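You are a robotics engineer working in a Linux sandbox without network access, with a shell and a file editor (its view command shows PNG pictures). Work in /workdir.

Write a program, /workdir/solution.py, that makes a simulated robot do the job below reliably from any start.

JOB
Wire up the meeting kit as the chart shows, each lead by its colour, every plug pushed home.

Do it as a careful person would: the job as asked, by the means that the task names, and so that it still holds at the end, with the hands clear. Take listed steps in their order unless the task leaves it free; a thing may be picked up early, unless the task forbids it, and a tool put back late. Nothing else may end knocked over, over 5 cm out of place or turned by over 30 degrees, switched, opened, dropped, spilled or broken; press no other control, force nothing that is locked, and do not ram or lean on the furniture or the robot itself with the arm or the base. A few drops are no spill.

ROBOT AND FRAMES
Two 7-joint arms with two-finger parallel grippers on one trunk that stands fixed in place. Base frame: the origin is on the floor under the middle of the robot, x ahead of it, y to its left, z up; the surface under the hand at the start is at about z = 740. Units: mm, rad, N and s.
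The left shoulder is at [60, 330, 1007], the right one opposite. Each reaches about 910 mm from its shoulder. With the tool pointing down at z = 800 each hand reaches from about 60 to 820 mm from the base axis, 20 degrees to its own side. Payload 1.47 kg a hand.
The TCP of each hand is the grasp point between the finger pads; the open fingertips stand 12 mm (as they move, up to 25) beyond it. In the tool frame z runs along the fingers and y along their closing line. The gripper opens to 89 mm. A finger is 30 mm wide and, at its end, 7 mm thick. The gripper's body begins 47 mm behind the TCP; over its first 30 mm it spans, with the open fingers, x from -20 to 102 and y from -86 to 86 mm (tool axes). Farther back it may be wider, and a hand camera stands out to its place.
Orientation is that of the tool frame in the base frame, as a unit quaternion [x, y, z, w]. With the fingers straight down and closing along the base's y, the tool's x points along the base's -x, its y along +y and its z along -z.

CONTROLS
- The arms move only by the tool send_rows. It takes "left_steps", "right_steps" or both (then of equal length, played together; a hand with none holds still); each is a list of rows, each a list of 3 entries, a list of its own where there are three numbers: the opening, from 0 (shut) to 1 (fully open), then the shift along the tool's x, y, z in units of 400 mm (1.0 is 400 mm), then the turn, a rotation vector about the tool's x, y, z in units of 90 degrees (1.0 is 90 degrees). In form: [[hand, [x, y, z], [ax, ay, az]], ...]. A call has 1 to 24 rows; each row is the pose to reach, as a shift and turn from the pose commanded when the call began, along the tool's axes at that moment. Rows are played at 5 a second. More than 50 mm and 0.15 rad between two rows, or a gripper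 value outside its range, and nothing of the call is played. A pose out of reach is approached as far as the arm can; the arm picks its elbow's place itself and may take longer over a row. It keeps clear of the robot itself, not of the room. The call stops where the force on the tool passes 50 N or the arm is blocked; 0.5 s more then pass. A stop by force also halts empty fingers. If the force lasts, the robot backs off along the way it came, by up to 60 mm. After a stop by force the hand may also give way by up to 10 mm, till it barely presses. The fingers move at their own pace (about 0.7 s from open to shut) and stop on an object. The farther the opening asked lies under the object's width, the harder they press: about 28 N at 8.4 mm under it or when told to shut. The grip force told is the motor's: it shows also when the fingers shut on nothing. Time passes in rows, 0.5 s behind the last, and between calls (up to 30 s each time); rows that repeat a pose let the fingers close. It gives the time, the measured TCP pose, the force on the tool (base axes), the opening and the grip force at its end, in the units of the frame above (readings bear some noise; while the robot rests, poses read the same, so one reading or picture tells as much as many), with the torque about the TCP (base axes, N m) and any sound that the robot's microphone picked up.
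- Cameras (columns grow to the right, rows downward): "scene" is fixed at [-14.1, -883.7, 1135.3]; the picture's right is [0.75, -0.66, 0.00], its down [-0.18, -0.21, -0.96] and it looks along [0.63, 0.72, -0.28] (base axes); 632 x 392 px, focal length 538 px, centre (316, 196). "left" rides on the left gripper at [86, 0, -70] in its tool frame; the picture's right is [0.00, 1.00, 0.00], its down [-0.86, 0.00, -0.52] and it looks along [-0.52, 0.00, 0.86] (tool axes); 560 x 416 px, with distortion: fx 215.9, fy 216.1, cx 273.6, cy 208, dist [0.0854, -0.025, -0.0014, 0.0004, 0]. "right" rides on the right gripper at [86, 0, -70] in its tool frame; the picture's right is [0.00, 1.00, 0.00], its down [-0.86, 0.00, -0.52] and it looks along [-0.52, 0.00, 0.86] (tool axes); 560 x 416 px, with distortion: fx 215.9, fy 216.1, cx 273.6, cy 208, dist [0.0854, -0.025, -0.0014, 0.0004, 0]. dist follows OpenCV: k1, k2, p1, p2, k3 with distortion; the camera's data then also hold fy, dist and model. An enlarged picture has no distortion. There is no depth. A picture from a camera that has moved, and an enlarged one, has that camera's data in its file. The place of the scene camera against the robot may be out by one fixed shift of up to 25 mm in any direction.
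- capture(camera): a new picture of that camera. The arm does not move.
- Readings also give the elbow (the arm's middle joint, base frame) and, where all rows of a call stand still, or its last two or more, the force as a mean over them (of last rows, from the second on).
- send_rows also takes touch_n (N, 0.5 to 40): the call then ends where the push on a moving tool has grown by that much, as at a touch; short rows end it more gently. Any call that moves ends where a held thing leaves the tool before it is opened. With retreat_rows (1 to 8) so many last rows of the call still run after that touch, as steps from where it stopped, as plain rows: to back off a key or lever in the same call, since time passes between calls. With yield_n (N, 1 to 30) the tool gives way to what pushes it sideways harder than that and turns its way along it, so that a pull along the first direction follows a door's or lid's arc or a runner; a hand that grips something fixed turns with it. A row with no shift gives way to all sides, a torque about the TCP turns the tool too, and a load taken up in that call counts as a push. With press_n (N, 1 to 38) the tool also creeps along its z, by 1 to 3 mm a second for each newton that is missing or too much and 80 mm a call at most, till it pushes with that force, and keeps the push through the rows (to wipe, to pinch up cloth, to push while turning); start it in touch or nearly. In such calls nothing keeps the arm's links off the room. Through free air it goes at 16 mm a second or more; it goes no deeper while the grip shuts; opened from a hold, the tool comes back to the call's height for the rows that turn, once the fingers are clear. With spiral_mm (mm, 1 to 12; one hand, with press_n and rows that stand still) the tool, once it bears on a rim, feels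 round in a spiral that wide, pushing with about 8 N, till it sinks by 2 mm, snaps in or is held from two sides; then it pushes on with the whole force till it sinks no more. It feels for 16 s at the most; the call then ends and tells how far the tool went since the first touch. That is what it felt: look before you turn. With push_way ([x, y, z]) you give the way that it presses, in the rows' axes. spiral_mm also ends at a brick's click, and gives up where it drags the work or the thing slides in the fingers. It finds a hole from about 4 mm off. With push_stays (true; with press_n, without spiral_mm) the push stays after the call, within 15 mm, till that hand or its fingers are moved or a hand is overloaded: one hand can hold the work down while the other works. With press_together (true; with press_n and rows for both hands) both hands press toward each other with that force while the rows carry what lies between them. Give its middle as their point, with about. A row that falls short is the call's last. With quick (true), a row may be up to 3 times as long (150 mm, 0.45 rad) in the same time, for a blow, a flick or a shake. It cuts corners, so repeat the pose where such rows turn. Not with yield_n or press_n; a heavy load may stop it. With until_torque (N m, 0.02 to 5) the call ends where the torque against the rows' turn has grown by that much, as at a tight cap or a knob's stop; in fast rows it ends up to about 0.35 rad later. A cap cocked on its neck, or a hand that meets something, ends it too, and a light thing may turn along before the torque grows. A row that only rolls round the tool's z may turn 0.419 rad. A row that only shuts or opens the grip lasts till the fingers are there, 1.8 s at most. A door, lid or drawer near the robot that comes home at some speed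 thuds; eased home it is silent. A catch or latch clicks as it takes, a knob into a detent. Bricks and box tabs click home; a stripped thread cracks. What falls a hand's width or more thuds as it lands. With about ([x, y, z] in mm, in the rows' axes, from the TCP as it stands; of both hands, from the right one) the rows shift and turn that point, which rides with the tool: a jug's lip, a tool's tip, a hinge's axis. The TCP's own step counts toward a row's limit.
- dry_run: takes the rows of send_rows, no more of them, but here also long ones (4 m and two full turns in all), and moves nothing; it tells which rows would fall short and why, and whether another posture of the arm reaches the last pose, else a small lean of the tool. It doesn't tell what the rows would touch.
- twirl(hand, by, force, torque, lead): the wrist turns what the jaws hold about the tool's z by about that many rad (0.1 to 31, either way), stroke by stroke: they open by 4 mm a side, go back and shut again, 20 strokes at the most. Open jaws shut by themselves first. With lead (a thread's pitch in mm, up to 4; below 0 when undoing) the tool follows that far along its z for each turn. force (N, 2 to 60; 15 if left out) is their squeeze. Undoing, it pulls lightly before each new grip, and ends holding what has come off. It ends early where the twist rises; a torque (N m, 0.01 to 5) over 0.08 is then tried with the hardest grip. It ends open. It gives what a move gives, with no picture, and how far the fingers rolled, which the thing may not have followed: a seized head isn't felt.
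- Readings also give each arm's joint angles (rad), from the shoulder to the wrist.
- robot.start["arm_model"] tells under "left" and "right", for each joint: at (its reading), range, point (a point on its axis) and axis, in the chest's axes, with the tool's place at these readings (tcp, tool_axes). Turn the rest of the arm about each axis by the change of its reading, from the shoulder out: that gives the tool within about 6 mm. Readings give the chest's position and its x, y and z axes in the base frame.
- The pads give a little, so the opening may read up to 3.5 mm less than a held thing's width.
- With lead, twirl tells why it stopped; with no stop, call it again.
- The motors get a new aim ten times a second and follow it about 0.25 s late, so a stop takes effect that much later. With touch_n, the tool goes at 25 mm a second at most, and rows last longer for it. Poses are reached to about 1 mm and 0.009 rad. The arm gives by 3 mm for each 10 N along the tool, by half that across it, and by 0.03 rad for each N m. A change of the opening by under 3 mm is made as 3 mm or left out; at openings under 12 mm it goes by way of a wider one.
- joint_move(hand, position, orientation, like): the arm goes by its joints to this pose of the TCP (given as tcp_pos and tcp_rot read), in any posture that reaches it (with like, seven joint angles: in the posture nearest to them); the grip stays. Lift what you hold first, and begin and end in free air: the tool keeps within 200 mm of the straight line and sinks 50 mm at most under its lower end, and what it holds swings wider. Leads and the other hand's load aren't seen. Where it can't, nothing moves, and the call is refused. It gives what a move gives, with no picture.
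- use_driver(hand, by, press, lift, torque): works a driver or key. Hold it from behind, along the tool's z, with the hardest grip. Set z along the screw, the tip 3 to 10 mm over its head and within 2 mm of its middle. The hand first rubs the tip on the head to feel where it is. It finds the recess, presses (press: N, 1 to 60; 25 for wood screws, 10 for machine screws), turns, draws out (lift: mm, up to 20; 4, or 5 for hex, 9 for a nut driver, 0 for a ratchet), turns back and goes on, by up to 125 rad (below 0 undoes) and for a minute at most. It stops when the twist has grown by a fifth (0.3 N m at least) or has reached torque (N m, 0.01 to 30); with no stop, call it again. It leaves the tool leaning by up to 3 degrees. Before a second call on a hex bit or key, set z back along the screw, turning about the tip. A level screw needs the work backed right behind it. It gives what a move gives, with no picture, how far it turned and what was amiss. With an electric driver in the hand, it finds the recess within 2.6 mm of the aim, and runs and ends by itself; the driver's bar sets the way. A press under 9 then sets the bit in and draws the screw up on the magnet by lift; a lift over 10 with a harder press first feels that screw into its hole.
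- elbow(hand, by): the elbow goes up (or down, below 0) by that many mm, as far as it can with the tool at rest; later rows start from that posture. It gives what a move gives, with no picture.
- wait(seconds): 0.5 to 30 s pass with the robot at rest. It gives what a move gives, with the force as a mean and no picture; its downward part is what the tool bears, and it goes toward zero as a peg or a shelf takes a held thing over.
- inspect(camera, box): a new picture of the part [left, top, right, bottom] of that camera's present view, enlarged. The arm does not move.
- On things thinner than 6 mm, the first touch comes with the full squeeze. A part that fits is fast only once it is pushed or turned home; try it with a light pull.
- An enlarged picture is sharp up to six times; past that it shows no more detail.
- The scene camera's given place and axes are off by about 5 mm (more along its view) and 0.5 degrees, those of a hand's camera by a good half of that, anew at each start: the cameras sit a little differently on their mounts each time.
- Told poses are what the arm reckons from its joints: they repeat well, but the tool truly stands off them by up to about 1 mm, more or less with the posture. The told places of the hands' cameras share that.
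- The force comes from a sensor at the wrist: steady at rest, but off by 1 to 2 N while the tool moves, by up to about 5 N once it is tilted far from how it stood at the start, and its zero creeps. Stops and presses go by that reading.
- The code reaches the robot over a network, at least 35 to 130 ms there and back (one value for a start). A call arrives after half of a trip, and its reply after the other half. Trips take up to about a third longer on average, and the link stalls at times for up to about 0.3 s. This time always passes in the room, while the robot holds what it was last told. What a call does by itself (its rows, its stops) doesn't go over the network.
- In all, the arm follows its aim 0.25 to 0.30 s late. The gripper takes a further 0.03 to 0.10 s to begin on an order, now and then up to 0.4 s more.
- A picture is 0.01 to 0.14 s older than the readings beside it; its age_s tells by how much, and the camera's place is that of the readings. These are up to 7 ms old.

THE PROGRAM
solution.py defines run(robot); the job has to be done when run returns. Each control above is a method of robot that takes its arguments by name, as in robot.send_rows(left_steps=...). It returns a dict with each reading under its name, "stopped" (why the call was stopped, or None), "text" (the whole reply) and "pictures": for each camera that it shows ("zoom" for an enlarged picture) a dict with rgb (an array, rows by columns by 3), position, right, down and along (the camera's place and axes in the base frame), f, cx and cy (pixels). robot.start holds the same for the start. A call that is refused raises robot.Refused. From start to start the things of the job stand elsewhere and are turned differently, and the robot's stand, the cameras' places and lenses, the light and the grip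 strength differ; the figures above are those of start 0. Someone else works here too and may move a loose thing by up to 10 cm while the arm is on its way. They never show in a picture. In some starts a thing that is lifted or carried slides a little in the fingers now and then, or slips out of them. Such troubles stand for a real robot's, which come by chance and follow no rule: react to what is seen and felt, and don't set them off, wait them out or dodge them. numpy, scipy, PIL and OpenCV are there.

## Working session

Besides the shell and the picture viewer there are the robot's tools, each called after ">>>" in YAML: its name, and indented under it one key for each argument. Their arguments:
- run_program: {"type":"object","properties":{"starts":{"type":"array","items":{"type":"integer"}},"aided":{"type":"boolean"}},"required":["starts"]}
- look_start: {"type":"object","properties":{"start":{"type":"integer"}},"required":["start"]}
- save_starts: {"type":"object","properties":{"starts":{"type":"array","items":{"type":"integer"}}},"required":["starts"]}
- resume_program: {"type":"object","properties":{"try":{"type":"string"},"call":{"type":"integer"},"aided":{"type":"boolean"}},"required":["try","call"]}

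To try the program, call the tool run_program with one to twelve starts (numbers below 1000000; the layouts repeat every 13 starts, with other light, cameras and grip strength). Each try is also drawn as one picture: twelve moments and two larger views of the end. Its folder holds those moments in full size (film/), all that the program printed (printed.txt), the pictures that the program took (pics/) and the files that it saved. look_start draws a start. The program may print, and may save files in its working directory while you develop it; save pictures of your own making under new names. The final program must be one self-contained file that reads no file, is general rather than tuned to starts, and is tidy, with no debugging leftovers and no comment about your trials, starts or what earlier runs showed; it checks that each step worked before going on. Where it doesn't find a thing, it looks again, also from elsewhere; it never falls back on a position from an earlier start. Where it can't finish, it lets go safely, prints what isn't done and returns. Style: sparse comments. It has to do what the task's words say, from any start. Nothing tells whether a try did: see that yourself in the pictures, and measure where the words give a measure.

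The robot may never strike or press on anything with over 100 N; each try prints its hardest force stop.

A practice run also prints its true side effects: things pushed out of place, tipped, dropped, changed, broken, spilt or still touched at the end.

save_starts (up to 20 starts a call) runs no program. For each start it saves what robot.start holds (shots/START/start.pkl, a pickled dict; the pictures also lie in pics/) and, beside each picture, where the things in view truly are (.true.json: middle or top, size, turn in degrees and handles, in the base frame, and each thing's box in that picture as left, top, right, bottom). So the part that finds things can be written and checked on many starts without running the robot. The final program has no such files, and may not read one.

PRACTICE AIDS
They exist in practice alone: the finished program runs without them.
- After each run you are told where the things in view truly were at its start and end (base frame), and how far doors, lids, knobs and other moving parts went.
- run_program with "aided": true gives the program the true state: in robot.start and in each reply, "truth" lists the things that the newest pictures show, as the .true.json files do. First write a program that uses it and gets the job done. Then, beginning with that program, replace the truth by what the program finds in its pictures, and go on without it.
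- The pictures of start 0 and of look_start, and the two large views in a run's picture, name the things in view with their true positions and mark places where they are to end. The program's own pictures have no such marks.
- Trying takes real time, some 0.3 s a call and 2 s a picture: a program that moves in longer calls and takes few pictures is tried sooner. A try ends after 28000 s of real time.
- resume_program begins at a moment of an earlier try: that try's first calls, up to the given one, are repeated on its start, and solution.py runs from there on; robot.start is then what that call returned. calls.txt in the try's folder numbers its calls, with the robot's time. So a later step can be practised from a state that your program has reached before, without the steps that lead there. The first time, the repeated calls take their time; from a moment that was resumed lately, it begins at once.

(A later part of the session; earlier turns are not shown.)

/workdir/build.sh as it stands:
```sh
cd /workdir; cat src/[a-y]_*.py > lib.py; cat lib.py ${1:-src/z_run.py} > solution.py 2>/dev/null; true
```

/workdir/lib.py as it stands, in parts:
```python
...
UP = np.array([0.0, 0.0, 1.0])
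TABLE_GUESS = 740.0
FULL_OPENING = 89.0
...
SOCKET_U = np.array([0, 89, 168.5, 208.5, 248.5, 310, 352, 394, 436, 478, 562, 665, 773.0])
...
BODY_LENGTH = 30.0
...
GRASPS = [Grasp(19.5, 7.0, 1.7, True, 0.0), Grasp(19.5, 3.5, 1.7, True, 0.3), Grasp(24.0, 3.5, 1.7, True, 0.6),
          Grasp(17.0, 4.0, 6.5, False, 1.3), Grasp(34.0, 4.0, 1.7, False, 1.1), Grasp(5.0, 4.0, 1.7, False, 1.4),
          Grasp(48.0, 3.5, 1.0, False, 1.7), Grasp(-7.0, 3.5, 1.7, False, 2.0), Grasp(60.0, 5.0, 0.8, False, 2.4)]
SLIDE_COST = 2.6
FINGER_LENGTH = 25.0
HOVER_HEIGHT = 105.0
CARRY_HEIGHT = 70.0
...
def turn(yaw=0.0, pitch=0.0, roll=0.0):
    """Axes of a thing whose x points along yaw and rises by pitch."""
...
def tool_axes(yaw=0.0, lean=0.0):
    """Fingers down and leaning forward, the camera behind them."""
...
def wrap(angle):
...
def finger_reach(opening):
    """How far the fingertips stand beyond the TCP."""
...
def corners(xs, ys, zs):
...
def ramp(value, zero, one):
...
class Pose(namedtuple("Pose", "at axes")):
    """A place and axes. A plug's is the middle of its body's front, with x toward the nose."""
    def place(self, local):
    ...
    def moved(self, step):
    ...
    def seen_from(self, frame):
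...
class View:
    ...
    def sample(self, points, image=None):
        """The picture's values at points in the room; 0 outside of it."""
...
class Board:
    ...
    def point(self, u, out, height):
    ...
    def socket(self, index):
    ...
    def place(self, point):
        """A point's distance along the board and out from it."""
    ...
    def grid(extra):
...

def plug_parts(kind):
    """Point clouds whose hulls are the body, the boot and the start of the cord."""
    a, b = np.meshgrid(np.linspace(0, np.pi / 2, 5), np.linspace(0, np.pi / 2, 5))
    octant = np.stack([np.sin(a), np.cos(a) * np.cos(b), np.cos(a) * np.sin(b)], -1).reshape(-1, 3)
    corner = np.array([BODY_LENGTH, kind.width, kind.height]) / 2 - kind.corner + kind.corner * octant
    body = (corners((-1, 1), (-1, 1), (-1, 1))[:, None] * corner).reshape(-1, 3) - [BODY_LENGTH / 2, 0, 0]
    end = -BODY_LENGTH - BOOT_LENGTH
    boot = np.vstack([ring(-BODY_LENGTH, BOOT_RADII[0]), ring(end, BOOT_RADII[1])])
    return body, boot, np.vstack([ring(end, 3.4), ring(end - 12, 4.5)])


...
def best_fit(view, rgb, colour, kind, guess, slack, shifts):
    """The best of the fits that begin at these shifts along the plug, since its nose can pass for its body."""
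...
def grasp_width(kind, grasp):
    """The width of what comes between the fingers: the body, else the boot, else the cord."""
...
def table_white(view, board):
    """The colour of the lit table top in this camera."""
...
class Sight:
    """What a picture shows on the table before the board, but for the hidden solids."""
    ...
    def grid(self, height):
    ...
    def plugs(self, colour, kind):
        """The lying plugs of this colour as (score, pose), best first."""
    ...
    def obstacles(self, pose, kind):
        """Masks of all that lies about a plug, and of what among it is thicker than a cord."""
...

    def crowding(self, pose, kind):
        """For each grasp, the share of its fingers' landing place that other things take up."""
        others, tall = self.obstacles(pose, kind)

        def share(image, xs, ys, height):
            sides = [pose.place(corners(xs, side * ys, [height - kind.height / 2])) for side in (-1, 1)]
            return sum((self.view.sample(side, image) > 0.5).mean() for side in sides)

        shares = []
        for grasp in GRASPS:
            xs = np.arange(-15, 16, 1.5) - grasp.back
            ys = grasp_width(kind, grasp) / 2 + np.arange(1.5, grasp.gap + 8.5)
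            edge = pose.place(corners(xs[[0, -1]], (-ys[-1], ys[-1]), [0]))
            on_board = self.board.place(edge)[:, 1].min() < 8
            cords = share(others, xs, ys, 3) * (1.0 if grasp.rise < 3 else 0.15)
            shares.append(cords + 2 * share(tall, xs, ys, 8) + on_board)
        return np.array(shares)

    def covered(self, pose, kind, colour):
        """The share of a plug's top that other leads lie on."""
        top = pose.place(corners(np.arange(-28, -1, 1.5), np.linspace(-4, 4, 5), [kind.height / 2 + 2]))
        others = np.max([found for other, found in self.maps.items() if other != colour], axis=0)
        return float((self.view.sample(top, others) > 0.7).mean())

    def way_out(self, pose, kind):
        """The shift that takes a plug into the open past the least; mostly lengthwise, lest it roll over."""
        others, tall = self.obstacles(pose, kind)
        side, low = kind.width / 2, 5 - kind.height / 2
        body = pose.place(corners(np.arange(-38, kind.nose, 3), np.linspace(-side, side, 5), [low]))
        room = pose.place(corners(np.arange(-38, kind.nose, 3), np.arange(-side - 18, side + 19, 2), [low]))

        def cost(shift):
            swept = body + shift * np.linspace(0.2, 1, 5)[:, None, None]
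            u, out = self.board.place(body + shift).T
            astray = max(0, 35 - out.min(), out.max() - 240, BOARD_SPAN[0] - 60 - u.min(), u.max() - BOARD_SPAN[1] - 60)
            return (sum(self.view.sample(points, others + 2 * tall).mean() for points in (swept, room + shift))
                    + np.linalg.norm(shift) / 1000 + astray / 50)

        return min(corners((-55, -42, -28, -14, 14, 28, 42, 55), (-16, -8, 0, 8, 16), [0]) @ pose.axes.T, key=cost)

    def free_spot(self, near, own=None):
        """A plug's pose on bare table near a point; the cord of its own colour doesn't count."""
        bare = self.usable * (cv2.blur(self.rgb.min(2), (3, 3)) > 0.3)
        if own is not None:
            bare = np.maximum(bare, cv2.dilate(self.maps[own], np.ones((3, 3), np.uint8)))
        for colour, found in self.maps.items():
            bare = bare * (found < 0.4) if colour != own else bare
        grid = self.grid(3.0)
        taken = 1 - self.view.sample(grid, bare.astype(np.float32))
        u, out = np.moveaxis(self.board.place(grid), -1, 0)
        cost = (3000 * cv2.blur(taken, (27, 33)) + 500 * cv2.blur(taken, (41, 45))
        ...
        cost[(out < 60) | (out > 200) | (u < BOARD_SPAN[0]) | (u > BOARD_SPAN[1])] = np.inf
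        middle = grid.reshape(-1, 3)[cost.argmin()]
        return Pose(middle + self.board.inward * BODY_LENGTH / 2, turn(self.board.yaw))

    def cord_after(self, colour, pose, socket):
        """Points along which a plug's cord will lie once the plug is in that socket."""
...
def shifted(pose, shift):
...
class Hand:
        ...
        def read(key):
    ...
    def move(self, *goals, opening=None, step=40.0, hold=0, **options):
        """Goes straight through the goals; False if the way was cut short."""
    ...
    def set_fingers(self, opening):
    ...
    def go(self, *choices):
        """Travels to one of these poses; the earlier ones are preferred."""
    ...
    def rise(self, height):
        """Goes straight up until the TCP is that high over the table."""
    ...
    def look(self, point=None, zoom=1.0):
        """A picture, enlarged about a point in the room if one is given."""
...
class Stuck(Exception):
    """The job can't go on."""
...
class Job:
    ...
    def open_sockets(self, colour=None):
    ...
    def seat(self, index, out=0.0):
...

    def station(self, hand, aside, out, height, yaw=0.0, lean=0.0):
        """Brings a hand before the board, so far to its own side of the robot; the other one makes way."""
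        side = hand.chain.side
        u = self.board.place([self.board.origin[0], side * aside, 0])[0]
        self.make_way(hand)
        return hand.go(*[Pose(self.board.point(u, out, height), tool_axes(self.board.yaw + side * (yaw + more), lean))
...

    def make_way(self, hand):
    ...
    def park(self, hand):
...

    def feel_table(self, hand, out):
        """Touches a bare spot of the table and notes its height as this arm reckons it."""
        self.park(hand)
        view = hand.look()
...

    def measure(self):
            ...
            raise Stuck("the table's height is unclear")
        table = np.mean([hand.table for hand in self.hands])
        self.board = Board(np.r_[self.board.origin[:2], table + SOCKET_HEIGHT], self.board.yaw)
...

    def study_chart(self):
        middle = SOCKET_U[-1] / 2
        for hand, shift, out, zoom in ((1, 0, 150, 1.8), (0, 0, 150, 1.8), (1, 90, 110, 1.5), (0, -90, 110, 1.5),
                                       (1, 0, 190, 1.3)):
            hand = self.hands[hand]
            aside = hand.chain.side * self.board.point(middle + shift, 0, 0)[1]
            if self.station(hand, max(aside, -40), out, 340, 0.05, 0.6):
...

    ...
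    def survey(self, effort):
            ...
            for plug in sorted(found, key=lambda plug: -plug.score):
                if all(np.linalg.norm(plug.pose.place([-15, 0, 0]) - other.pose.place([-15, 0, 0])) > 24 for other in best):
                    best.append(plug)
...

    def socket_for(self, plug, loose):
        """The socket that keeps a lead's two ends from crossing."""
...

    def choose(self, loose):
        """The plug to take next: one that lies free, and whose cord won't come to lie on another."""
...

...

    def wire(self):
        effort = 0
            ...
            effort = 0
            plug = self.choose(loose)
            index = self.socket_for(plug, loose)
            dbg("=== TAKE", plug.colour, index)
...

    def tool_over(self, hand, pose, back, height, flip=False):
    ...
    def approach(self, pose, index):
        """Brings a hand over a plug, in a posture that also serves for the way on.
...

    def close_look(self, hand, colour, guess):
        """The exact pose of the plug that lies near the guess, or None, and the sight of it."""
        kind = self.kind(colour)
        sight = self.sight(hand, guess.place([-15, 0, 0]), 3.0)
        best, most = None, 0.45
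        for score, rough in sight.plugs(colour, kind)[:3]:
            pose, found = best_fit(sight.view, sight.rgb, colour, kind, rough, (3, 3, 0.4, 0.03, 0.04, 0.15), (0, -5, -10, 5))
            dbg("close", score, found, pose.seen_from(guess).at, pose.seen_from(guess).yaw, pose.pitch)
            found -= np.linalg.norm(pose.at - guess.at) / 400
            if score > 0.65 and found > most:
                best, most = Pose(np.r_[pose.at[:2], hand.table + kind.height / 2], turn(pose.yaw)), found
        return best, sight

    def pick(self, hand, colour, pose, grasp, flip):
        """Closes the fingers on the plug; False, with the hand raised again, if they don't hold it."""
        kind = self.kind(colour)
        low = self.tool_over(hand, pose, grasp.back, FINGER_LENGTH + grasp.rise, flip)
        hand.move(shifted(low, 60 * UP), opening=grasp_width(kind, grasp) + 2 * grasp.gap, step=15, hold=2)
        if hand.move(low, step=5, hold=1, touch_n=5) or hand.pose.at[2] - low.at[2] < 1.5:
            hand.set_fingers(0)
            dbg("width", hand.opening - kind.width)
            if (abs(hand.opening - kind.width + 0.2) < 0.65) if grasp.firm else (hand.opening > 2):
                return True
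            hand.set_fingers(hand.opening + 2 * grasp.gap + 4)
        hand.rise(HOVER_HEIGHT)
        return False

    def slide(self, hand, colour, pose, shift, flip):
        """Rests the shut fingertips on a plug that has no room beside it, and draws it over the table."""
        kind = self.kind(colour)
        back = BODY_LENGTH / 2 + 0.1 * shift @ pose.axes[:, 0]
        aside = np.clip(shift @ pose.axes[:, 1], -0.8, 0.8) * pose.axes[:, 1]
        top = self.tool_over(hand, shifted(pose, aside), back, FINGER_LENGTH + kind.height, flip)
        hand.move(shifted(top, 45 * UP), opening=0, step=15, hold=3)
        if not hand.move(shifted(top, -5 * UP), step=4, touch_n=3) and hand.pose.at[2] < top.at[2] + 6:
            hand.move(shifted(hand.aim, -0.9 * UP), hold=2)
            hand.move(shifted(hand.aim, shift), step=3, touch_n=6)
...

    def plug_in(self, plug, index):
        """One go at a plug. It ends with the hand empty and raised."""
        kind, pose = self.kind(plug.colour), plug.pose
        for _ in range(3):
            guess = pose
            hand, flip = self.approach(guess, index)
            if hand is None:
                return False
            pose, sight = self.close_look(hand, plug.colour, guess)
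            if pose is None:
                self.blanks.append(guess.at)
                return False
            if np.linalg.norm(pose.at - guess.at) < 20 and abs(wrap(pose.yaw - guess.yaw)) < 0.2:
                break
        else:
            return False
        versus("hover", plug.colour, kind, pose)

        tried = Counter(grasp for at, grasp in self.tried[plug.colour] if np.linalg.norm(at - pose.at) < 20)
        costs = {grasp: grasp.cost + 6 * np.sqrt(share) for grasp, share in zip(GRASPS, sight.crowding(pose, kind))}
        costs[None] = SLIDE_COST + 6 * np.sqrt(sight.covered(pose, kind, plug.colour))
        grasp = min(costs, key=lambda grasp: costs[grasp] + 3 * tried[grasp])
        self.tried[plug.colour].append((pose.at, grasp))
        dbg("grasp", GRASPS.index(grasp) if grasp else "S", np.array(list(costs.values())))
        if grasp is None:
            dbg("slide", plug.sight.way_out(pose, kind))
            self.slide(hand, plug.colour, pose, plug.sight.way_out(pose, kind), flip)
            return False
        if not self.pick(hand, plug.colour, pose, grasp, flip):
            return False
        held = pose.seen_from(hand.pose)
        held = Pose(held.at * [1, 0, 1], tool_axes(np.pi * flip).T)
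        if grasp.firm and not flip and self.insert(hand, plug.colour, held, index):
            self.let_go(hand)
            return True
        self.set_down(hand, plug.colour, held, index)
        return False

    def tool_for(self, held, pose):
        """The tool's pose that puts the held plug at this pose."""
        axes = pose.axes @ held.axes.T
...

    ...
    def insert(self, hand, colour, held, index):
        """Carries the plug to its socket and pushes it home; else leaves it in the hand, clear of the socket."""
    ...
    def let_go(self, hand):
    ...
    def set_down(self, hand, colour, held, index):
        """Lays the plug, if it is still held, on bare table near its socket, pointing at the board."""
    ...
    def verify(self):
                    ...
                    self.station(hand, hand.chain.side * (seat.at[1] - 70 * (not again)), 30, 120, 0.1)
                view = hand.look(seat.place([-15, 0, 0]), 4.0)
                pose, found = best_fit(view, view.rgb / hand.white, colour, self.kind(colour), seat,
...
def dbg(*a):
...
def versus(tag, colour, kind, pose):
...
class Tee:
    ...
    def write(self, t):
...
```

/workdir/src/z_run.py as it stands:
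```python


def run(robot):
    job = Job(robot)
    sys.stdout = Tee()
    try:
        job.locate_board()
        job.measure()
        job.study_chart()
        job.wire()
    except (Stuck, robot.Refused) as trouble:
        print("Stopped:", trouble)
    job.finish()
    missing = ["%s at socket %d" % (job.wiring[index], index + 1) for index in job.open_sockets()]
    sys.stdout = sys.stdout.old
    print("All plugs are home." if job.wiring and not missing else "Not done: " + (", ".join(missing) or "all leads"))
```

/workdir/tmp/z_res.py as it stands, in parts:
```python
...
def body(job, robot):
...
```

```bash
cd /workdir; python3 - <<'E'
p='src/g_job.py'; s=open(p).read()
a=s.index('    def feel_table('); b=s.index('        table = np.mean([hand.table')
s=s[:a]+'''    def touch_table(self, hand, spot):
        """The table's height at a bare spot as this arm reckons it, or None."""
        above = np.r_[spot[:2], TABLE_GUESS + HOVER_HEIGHT]
        self.make_way(hand)
        if not hand.go(*[Pose(above, tool_axes(self.board.yaw + hand.chain.side * yaw)) for yaw in (0.1, 0.3, -0.3)]):
            return None
        hand.move(shifted(hand.aim, -45 * UP), opening=24, step=15, hold=1)
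        rest = hand.force
        if not hand.move(shifted(hand.aim, -70 * UP), step=3, touch_n=3):
            hand.move(shifted(hand.aim, -3 * UP), hold=2)
        height = hand.pose.at[2] - finger_reach(hand.opening) if hand.force[2] - rest[2] > 1.5 else None
        hand.move(shifted(hand.aim, 80 * UP), opening=FULL_OPENING, step=20)
        dbg("touch", hand.name, height)
        return height

    def feel_table(self, hand):
        """Touches the table until two spots agree on its height."""
        self.park(hand)
        view = hand.look()
        hand.white = table_white(view, self.board)
        sight, heights = Sight(view, hand.white, self.board), []
        for aside, out in ((120, 80), (260, 80), (190, 150), (120, 150), (300, 130)):
            near = self.board.point(self.abreast(hand, aside), out, 0)
            height = self.touch_table(hand, sight.free_spot(near).place([-BODY_LENGTH / 2, 0, 0]))
            if height is not None:
                alike = [other for other in heights if abs(other - height) < 2.0]
                if alike:
                    hand.table = np.mean(alike + [height])
                    dbg("table", hand.name, hand.table)
                    return
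                heights.append(height)
        raise Stuck("the table's height is unclear")

    def measure(self):
        """Finds the table's height, the sockets' places and how the cameras sit on the hands."""
        for hand in self.hands:
            self.feel_table(hand)
'''+s[b:]
s=s.replace('''    def station(self, hand, aside, out, height, yaw=0.0, lean=0.0):
        """Brings a hand before the board, so far to its own side of the robot; the other one makes way."""
        side = hand.chain.side
        u = self.board.place([self.board.origin[0], side * aside, 0])[0]
''','''    def abreast(self, hand, aside):
        """The place along the board that lies so far to this hand's side of the robot."""
        return self.board.place([self.board.origin[0], hand.chain.side * aside, 0])[0]

    def station(self, hand, aside, out, height, yaw=0.0, lean=0.0):
        """Brings a hand before the board; the other one makes way."""
        side, u = hand.chain.side, self.abreast(hand, aside)
''')
s=s.replace('''        side = hand.chain.side
        u = self.board.place([self.board.origin[0], side * 290, 0])[0]
''','''        side, u = hand.chain.side, self.abreast(hand, 290)
''')
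s=s.replace("(1, 0, 190, 1.3)):","(1, 0, 190, 2.2)):")

a=s.index('    def choose('); b=s.index('    def wire(')
s=s[:a]+'''    def trouble(self, plug, loose):
        """How hard a plug is to take now, and how much its lead would then get in the way of the others."""
        kind, index = self.kind(plug.colour), self.socket_for(plug, loose)
        others = [other for other in loose if other is not plug]
        cord = plug.sight.cord_after(plug.colour, plug.pose, self.board.socket(index))
        gaps = [np.linalg.norm((cord - middle(other.pose))[:, :2], axis=1).min() for other in others]
        cost = sum(np.exp(-(gap / 32) ** 2) for gap in gaps)

        # A short lead that is pushed together springs out; a lead's last end draws its whole cord in.
        twins = [other.pose.at for other in others if other.colour == plug.colour]
        span = np.linalg.norm(twins[0] - plug.pose.at) if twins else np.inf
        if span < SHORT_LEAD:
            cost += 1.5 * ramp(span - abs(self.board.place(twins[0])[0] - SOCKET_U[index]), 15, 70)
        if len(self.open_sockets(plug.colour)) == 1:
            first, last = SOCKET_U[[i for i in sorted(self.wiring) if self.wiring[i] == plug.colour]]
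            cost += (last - first) / 400 * sum(first - 25 < self.board.place(other.pose.at)[0] < last + 25
                                               for other in others)

        cost += min(4 * plug.sight.crowding(plug.pose, kind, plug.colour)[0], 0.6)
        cost += min(4 * plug.sight.covered(plug.pose, kind, plug.colour, 65), 0.4)
        return (cost + max(0.0, 1 - plug.score) + self.board.place(plug.pose.at)[1] / 2000
                + 0.15 * self.setbacks[plug.colour])

'''+s[b:]
s=s.replace("            plug = self.choose(loose)\n",'''            dbg("costs", [round(float(self.trouble(p, loose)), 2) for p in loose])
            plug = min(loose, key=lambda plug: self.trouble(plug, loose))
''')
s=s.replace("np.linalg.norm(plug.pose.place([-15, 0, 0]) - other.pose.place([-15, 0, 0])) > 24","np.linalg.norm(middle(plug.pose) - middle(other.pose)) > 24")
s=s.replace("sight.free_spot(near).place([-BODY_LENGTH / 2, 0, 0])","middle(sight.free_spot(near))")
s=s.replace("view = hand.look(seat.place([-15, 0, 0]), 4.0)","view = hand.look(middle(seat), 4.0)")
s=s.replace('''        middle = SOCKET_U[-1] / 2
''','''        centre = SOCKET_U[-1] / 2
''').replace("self.board.point(middle + shift","self.board.point(centre + shift")

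a=s.index('    def close_look('); b=s.index('    def slide(')
s=s[:a]+'''    def close_look(self, hand, colour, guess):
        """The pose of the plug that lies near the guess or None, whether it lies flat, and the sight of it."""
        kind = self.kind(colour)
        sight = self.sight(hand, middle(guess), 3.0)
        seen = [(score, rough) for score, rough in sight.plugs(colour, kind)[:3] if score > 0.6]
        best, most = None, max(0.3, 0.5 - 0.04 * self.setbacks[colour])
        for score, rough in seen:
            for start in (rough, rough.moved(np.array([-BODY_LENGTH, 0, 0, 0, 0, np.pi]))):
                pose, found = best_fit(sight.view, sight.rgb, colour, kind, start, (3, 3, 0.4, 0.03, 0.04, 0.15),
                                       (0, -5, -10, 5))
                dbg("close", score, found, pose.seen_from(guess).at, pose.seen_from(guess).yaw, pose.pitch)
                found -= np.linalg.norm(middle(pose) - middle(guess)) / 400 + 0.02 * abs(wrap(pose.yaw - guess.yaw))
                if found > most:
                    best, most = pose, found
        flat = best is not None
        if not flat and seen and seen[0][0] > 0.9:
            best = seen[0][1]
        if best is None:
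            return None, False, sight
        return Pose(np.r_[best.at[:2], hand.table + kind.height / 2], turn(best.yaw)), flat, sight

    def pick(self, hand, colour, pose, grasp, flip):
        """Closes the fingers on the plug; False, with the hand raised again, if they hold nothing."""
        low = self.tool_over(hand, pose, grasp.back, FINGER_LENGTH + grasp.rise, flip)
        opening = grasp_width(self.kind(colour), grasp) + 2 * grasp.gap
        hand.move(shifted(low, 55 * UP), opening=opening, step=15, hold=2)
        if hand.move(low, step=3, hold=1, touch_n=3.5) or hand.pose.at[2] - low.at[2] < 1.5:
            hand.set_fingers(0)
            dbg("width", hand.opening - self.kind(colour).width)
            if hand.opening > 2:
                return True
            hand.set_fingers(opening)
        hand.rise(HOVER_HEIGHT)
        return False

'''+s[b:]
a=s.index('    def plug_in('); b=s.index('    def tool_for(')
s=s[:a]+'''    def plug_in(self, plug, index):
        """One go at a plug. It ends with the hand empty and raised."""
        colour, kind, pose = plug.colour, self.kind(plug.colour), plug.pose
        for _ in range(4):
            guess = pose
            hand, flip = self.approach(guess, index)
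            if hand is None:
                return False
            pose, flat, sight = self.close_look(hand, colour, guess)
            if pose is None:
                self.blanks.append(guess.at)
                return False
            if np.linalg.norm(pose.at - guess.at) < 20 and abs(wrap(pose.yaw - guess.yaw)) < 0.2:
                break
        else:
            pose, flat = guess, False
        versus("hover", colour, kind, pose)

        tried = Counter(grasp for at, grasp in self.tried[colour] if np.linalg.norm(at - pose.at) < 20)
        costs = {grasp: grasp.cost + 6 * np.sqrt(share) for grasp, share in zip(GRASPS, sight.crowding(pose, kind, colour))}
        if flat:
            costs[None] = SLIDE_COST + 6 * np.sqrt(sight.covered(pose, kind, colour, BODY_LENGTH))
        grasp = min(costs, key=lambda grasp: costs[grasp] + 3 * tried[grasp])
        self.tried[colour].append((pose.at, grasp))
        dbg("grasp", GRASPS.index(grasp) if grasp else "S", np.array(list(costs.values())))
        if not flat:
            dbg("ROUGH")
        if grasp is None:
            dbg("slide", plug.sight.way_out(pose, kind))
            self.slide(hand, colour, pose, plug.sight.way_out(pose, kind), flip)
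            return False
        if not self.pick(hand, colour, pose, grasp, flip):
            return False
        held = Pose(pose.seen_from(hand.pose).at * [1, 0, 1], tool_axes(np.pi * flip).T)
        firm = grasp.firm and flat and not flip and abs(hand.opening - kind.width) < 0.65
        if firm and self.insert(hand, colour, held, index):
            self.let_go(hand)
            return True
        self.set_down(hand, colour, held, index)
        return False

'''+s[b:]
open(p,'w').write(s)

p='src/d_sight.py'; s=open(p).read()
s=s.replace("def crowding(self, pose, kind):","def crowding(self, pose, kind, colour):")
s=s.replace('''        others, tall = self.obstacles(pose, kind)

        def share(''','''        others, tall = self.obstacles(pose, kind)
        overlaid = self.covered(pose, kind, colour, BODY_LENGTH) > 0.05

        def share(''')
s=s.replace('''            shares.append(cords + 2 * share(tall, xs, ys, 8) + on_board)''','''            raised = overlaid * share(others, xs, ys, kind.height + 2)
            shares.append(max(cords, raised) + 2 * share(tall, xs, ys, 8) + on_board)''')
a=s.index('    def covered('); b=s.index('    def way_out(')
s=s[:a]+'''    def covered(self, pose, kind, colour, length):
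        """The share of a plug's back, over this length from its front, that other leads lie on."""
        back = pose.place(corners(-np.arange(0, length, 1.5), (-2, 0, 2), [kind.height / 2]))
        others = np.max([found for other, found in self.maps.items() if other != colour], axis=0)
        return float((self.view.sample(back, others) > 0.7).mean())

'''+s[b:]
s=s.replace('''        middle = grid.reshape(-1, 3)[cost.argmin()]
        return Pose(middle + self.board.inward''','''        return Pose(grid.reshape(-1, 3)[cost.argmin()] + self.board.inward''')
open(p,'w').write(s)
p='src/c_plug.py'; s=open(p).read()
s=s.replace('''def plug_parts(kind):''','''def middle(pose):
    """The middle of a plug's body."""
    return pose.place([-BODY_LENGTH / 2, 0, 0])


def plug_parts(kind):''')
open(p,'w').write(s)
p='src/a_head.py'; s=open(p).read()
s=s.replace("SLIDE_COST = 2.6\n","SLIDE_COST = 2.6\nSHORT_LEAD = 180.0\n")
open(p,'w').write(s)
E
bash build.sh; grep -n "middle" lib.py | cut -c1-140; python3 -m pyflakes solution.py 2>&1 | head; grep -h "^width" runs/01[05]*/log.txt | sort | uniq -c | sort -k3 -n
```

```text
91:    """A place and axes. A plug's is the middle of its body's front, with x toward the nose."""
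259:    """Where a socket's middle shows on the board's front, and how well it matches."""
344:def middle(pose):
345:    """The middle of a plug's body."""
401:    for colour, (middle, reach, level) in HUES.items():
402:        off = abs((hue - middle + 180) % 360 - 180)
415:    middle, reach, level = HUES[colour]
416:    return strength / level * np.clip(np.cos(np.radians(hue - middle)), 0, 1) ** (70 / reach)
507:        middles = grid[(solid > 0.55) & (solid > ndimage.maximum_filter(solid, 7) - 0.12)][:1500]
508:        if not len(middles):
516:        spots = middles[:, None, None] + np.vstack([rest, body]) @ turns.transpose(0, 2, 1)
517:        seen = self.view.sample(spots.reshape(len(middles), -1, 3), image).reshape(spots.shape[:-1])
523:            found.append((float(score[i, j]), Pose(middles[i] + turns[j][:, 0] * BODY_LENGTH / 2, turns[j])))
524:            score[np.linalg.norm(middles - middles[i], axis=1) < 22] = 0
795:            middle = np.clip(np.nan_to_num(self.wide.project(point)), half, size - half)
796:            box = [int(round(edge)) for edge in np.r_[middle - half, middle + half]]
809:        middle, width, height = (columns.min() + columns.max()) / 2, np.ptp(columns), np.ptp(rows)
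810:        if min(width, height) < 12 or rows[abs(columns - middle) < 2].min() < rows.min() + height / 2:
812:        tips = [half & (rows <= rows[half].min() + 6) for half in (columns < middle, columns > middle)]
947:            height = self.touch_table(hand, middle(sight.free_spot(near)))
1019:                if all(np.linalg.norm(middle(plug.pose) - middle(other.pose)) > 24 for other in best):
1037:        gaps = [np.linalg.norm((cord - middle(other.pose))[:, :2], axis=1).min() for other in others]
1107:        sight = self.sight(hand, middle(guess), 3.0)
1115:                found -= np.linalg.norm(middle(pose) - middle(guess)) / 400 + 0.02 * abs(wrap(pose.yaw - guess.yaw))
1297:                view = hand.look(middle(seat), 4.0)
python3.13: No module named pyflakes
      1 width -11.8
      1 width -8.6
      1 width -7.7
      1 width -7.4
      1 width -0.4
     11 width -0.3
     49 width -0.2
     27 width -0.1
     18 width 0.0
      9 width 0.1
     31 width 0.2
     10 width 0.3
```

```bash
cd /workdir; ls; ls src runs tmp; wc -l src/*.py solution.py; cat build.sh
```

```text
base.py
build.sh
geo.py
kin.py
lib.py
pics
runs
shots
solution.py
src
start0
tmp
runs:
002_start0
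003_start0
004_start0
005_start0
006_start0
006_start3
008_start0
009_start0
010_start1
010_start2
010_start3
010_start4
011_start4
012_start4
013_start4
014_start4
015_start10
015_start11
015_start12
015_start13
015_start17
015_start5
015_start6
015_start7
015_start8
015_start9

src:
a_head.py
b_view.py
c_plug.py
d_sight.py
e_arm.py
f_chart.py
g_job.py
y_dbg.py
z_run.py

tmp:
B.pkl
a.py
b.py
b1.py
b2.py
b3.py
boards.pkl
det0.png
det1.png
det2.png
det3.png
m1.png
m2.png
mkresume.py
mont.py
mont2.py
s.png
sm.sh
t_chart.py
t_chart2.py
t_det.py
t_det2.py
t_fit.py
t_hand.py
t_hand2.py
tr.py
twin.py
v.py
vw.py
x.png
x1.py
x2.py
x3.py
x4.py
y.png
z_res.py
z_tol.py
    88 src/a_head.py
   249 src/b_view.py
   133 src/c_plug.py
   132 src/d_sight.py
   199 src/e_arm.py
    53 src/f_chart.py
   464 src/g_job.py
    47 src/y_dbg.py
    16 src/z_run.py
  1381 solution.py
  2762 total
cd /workdir; cat src/[a-y]_*.py > lib.py; cat lib.py ${1:-src/z_run.py} > solution.py 2>/dev/null; true
```

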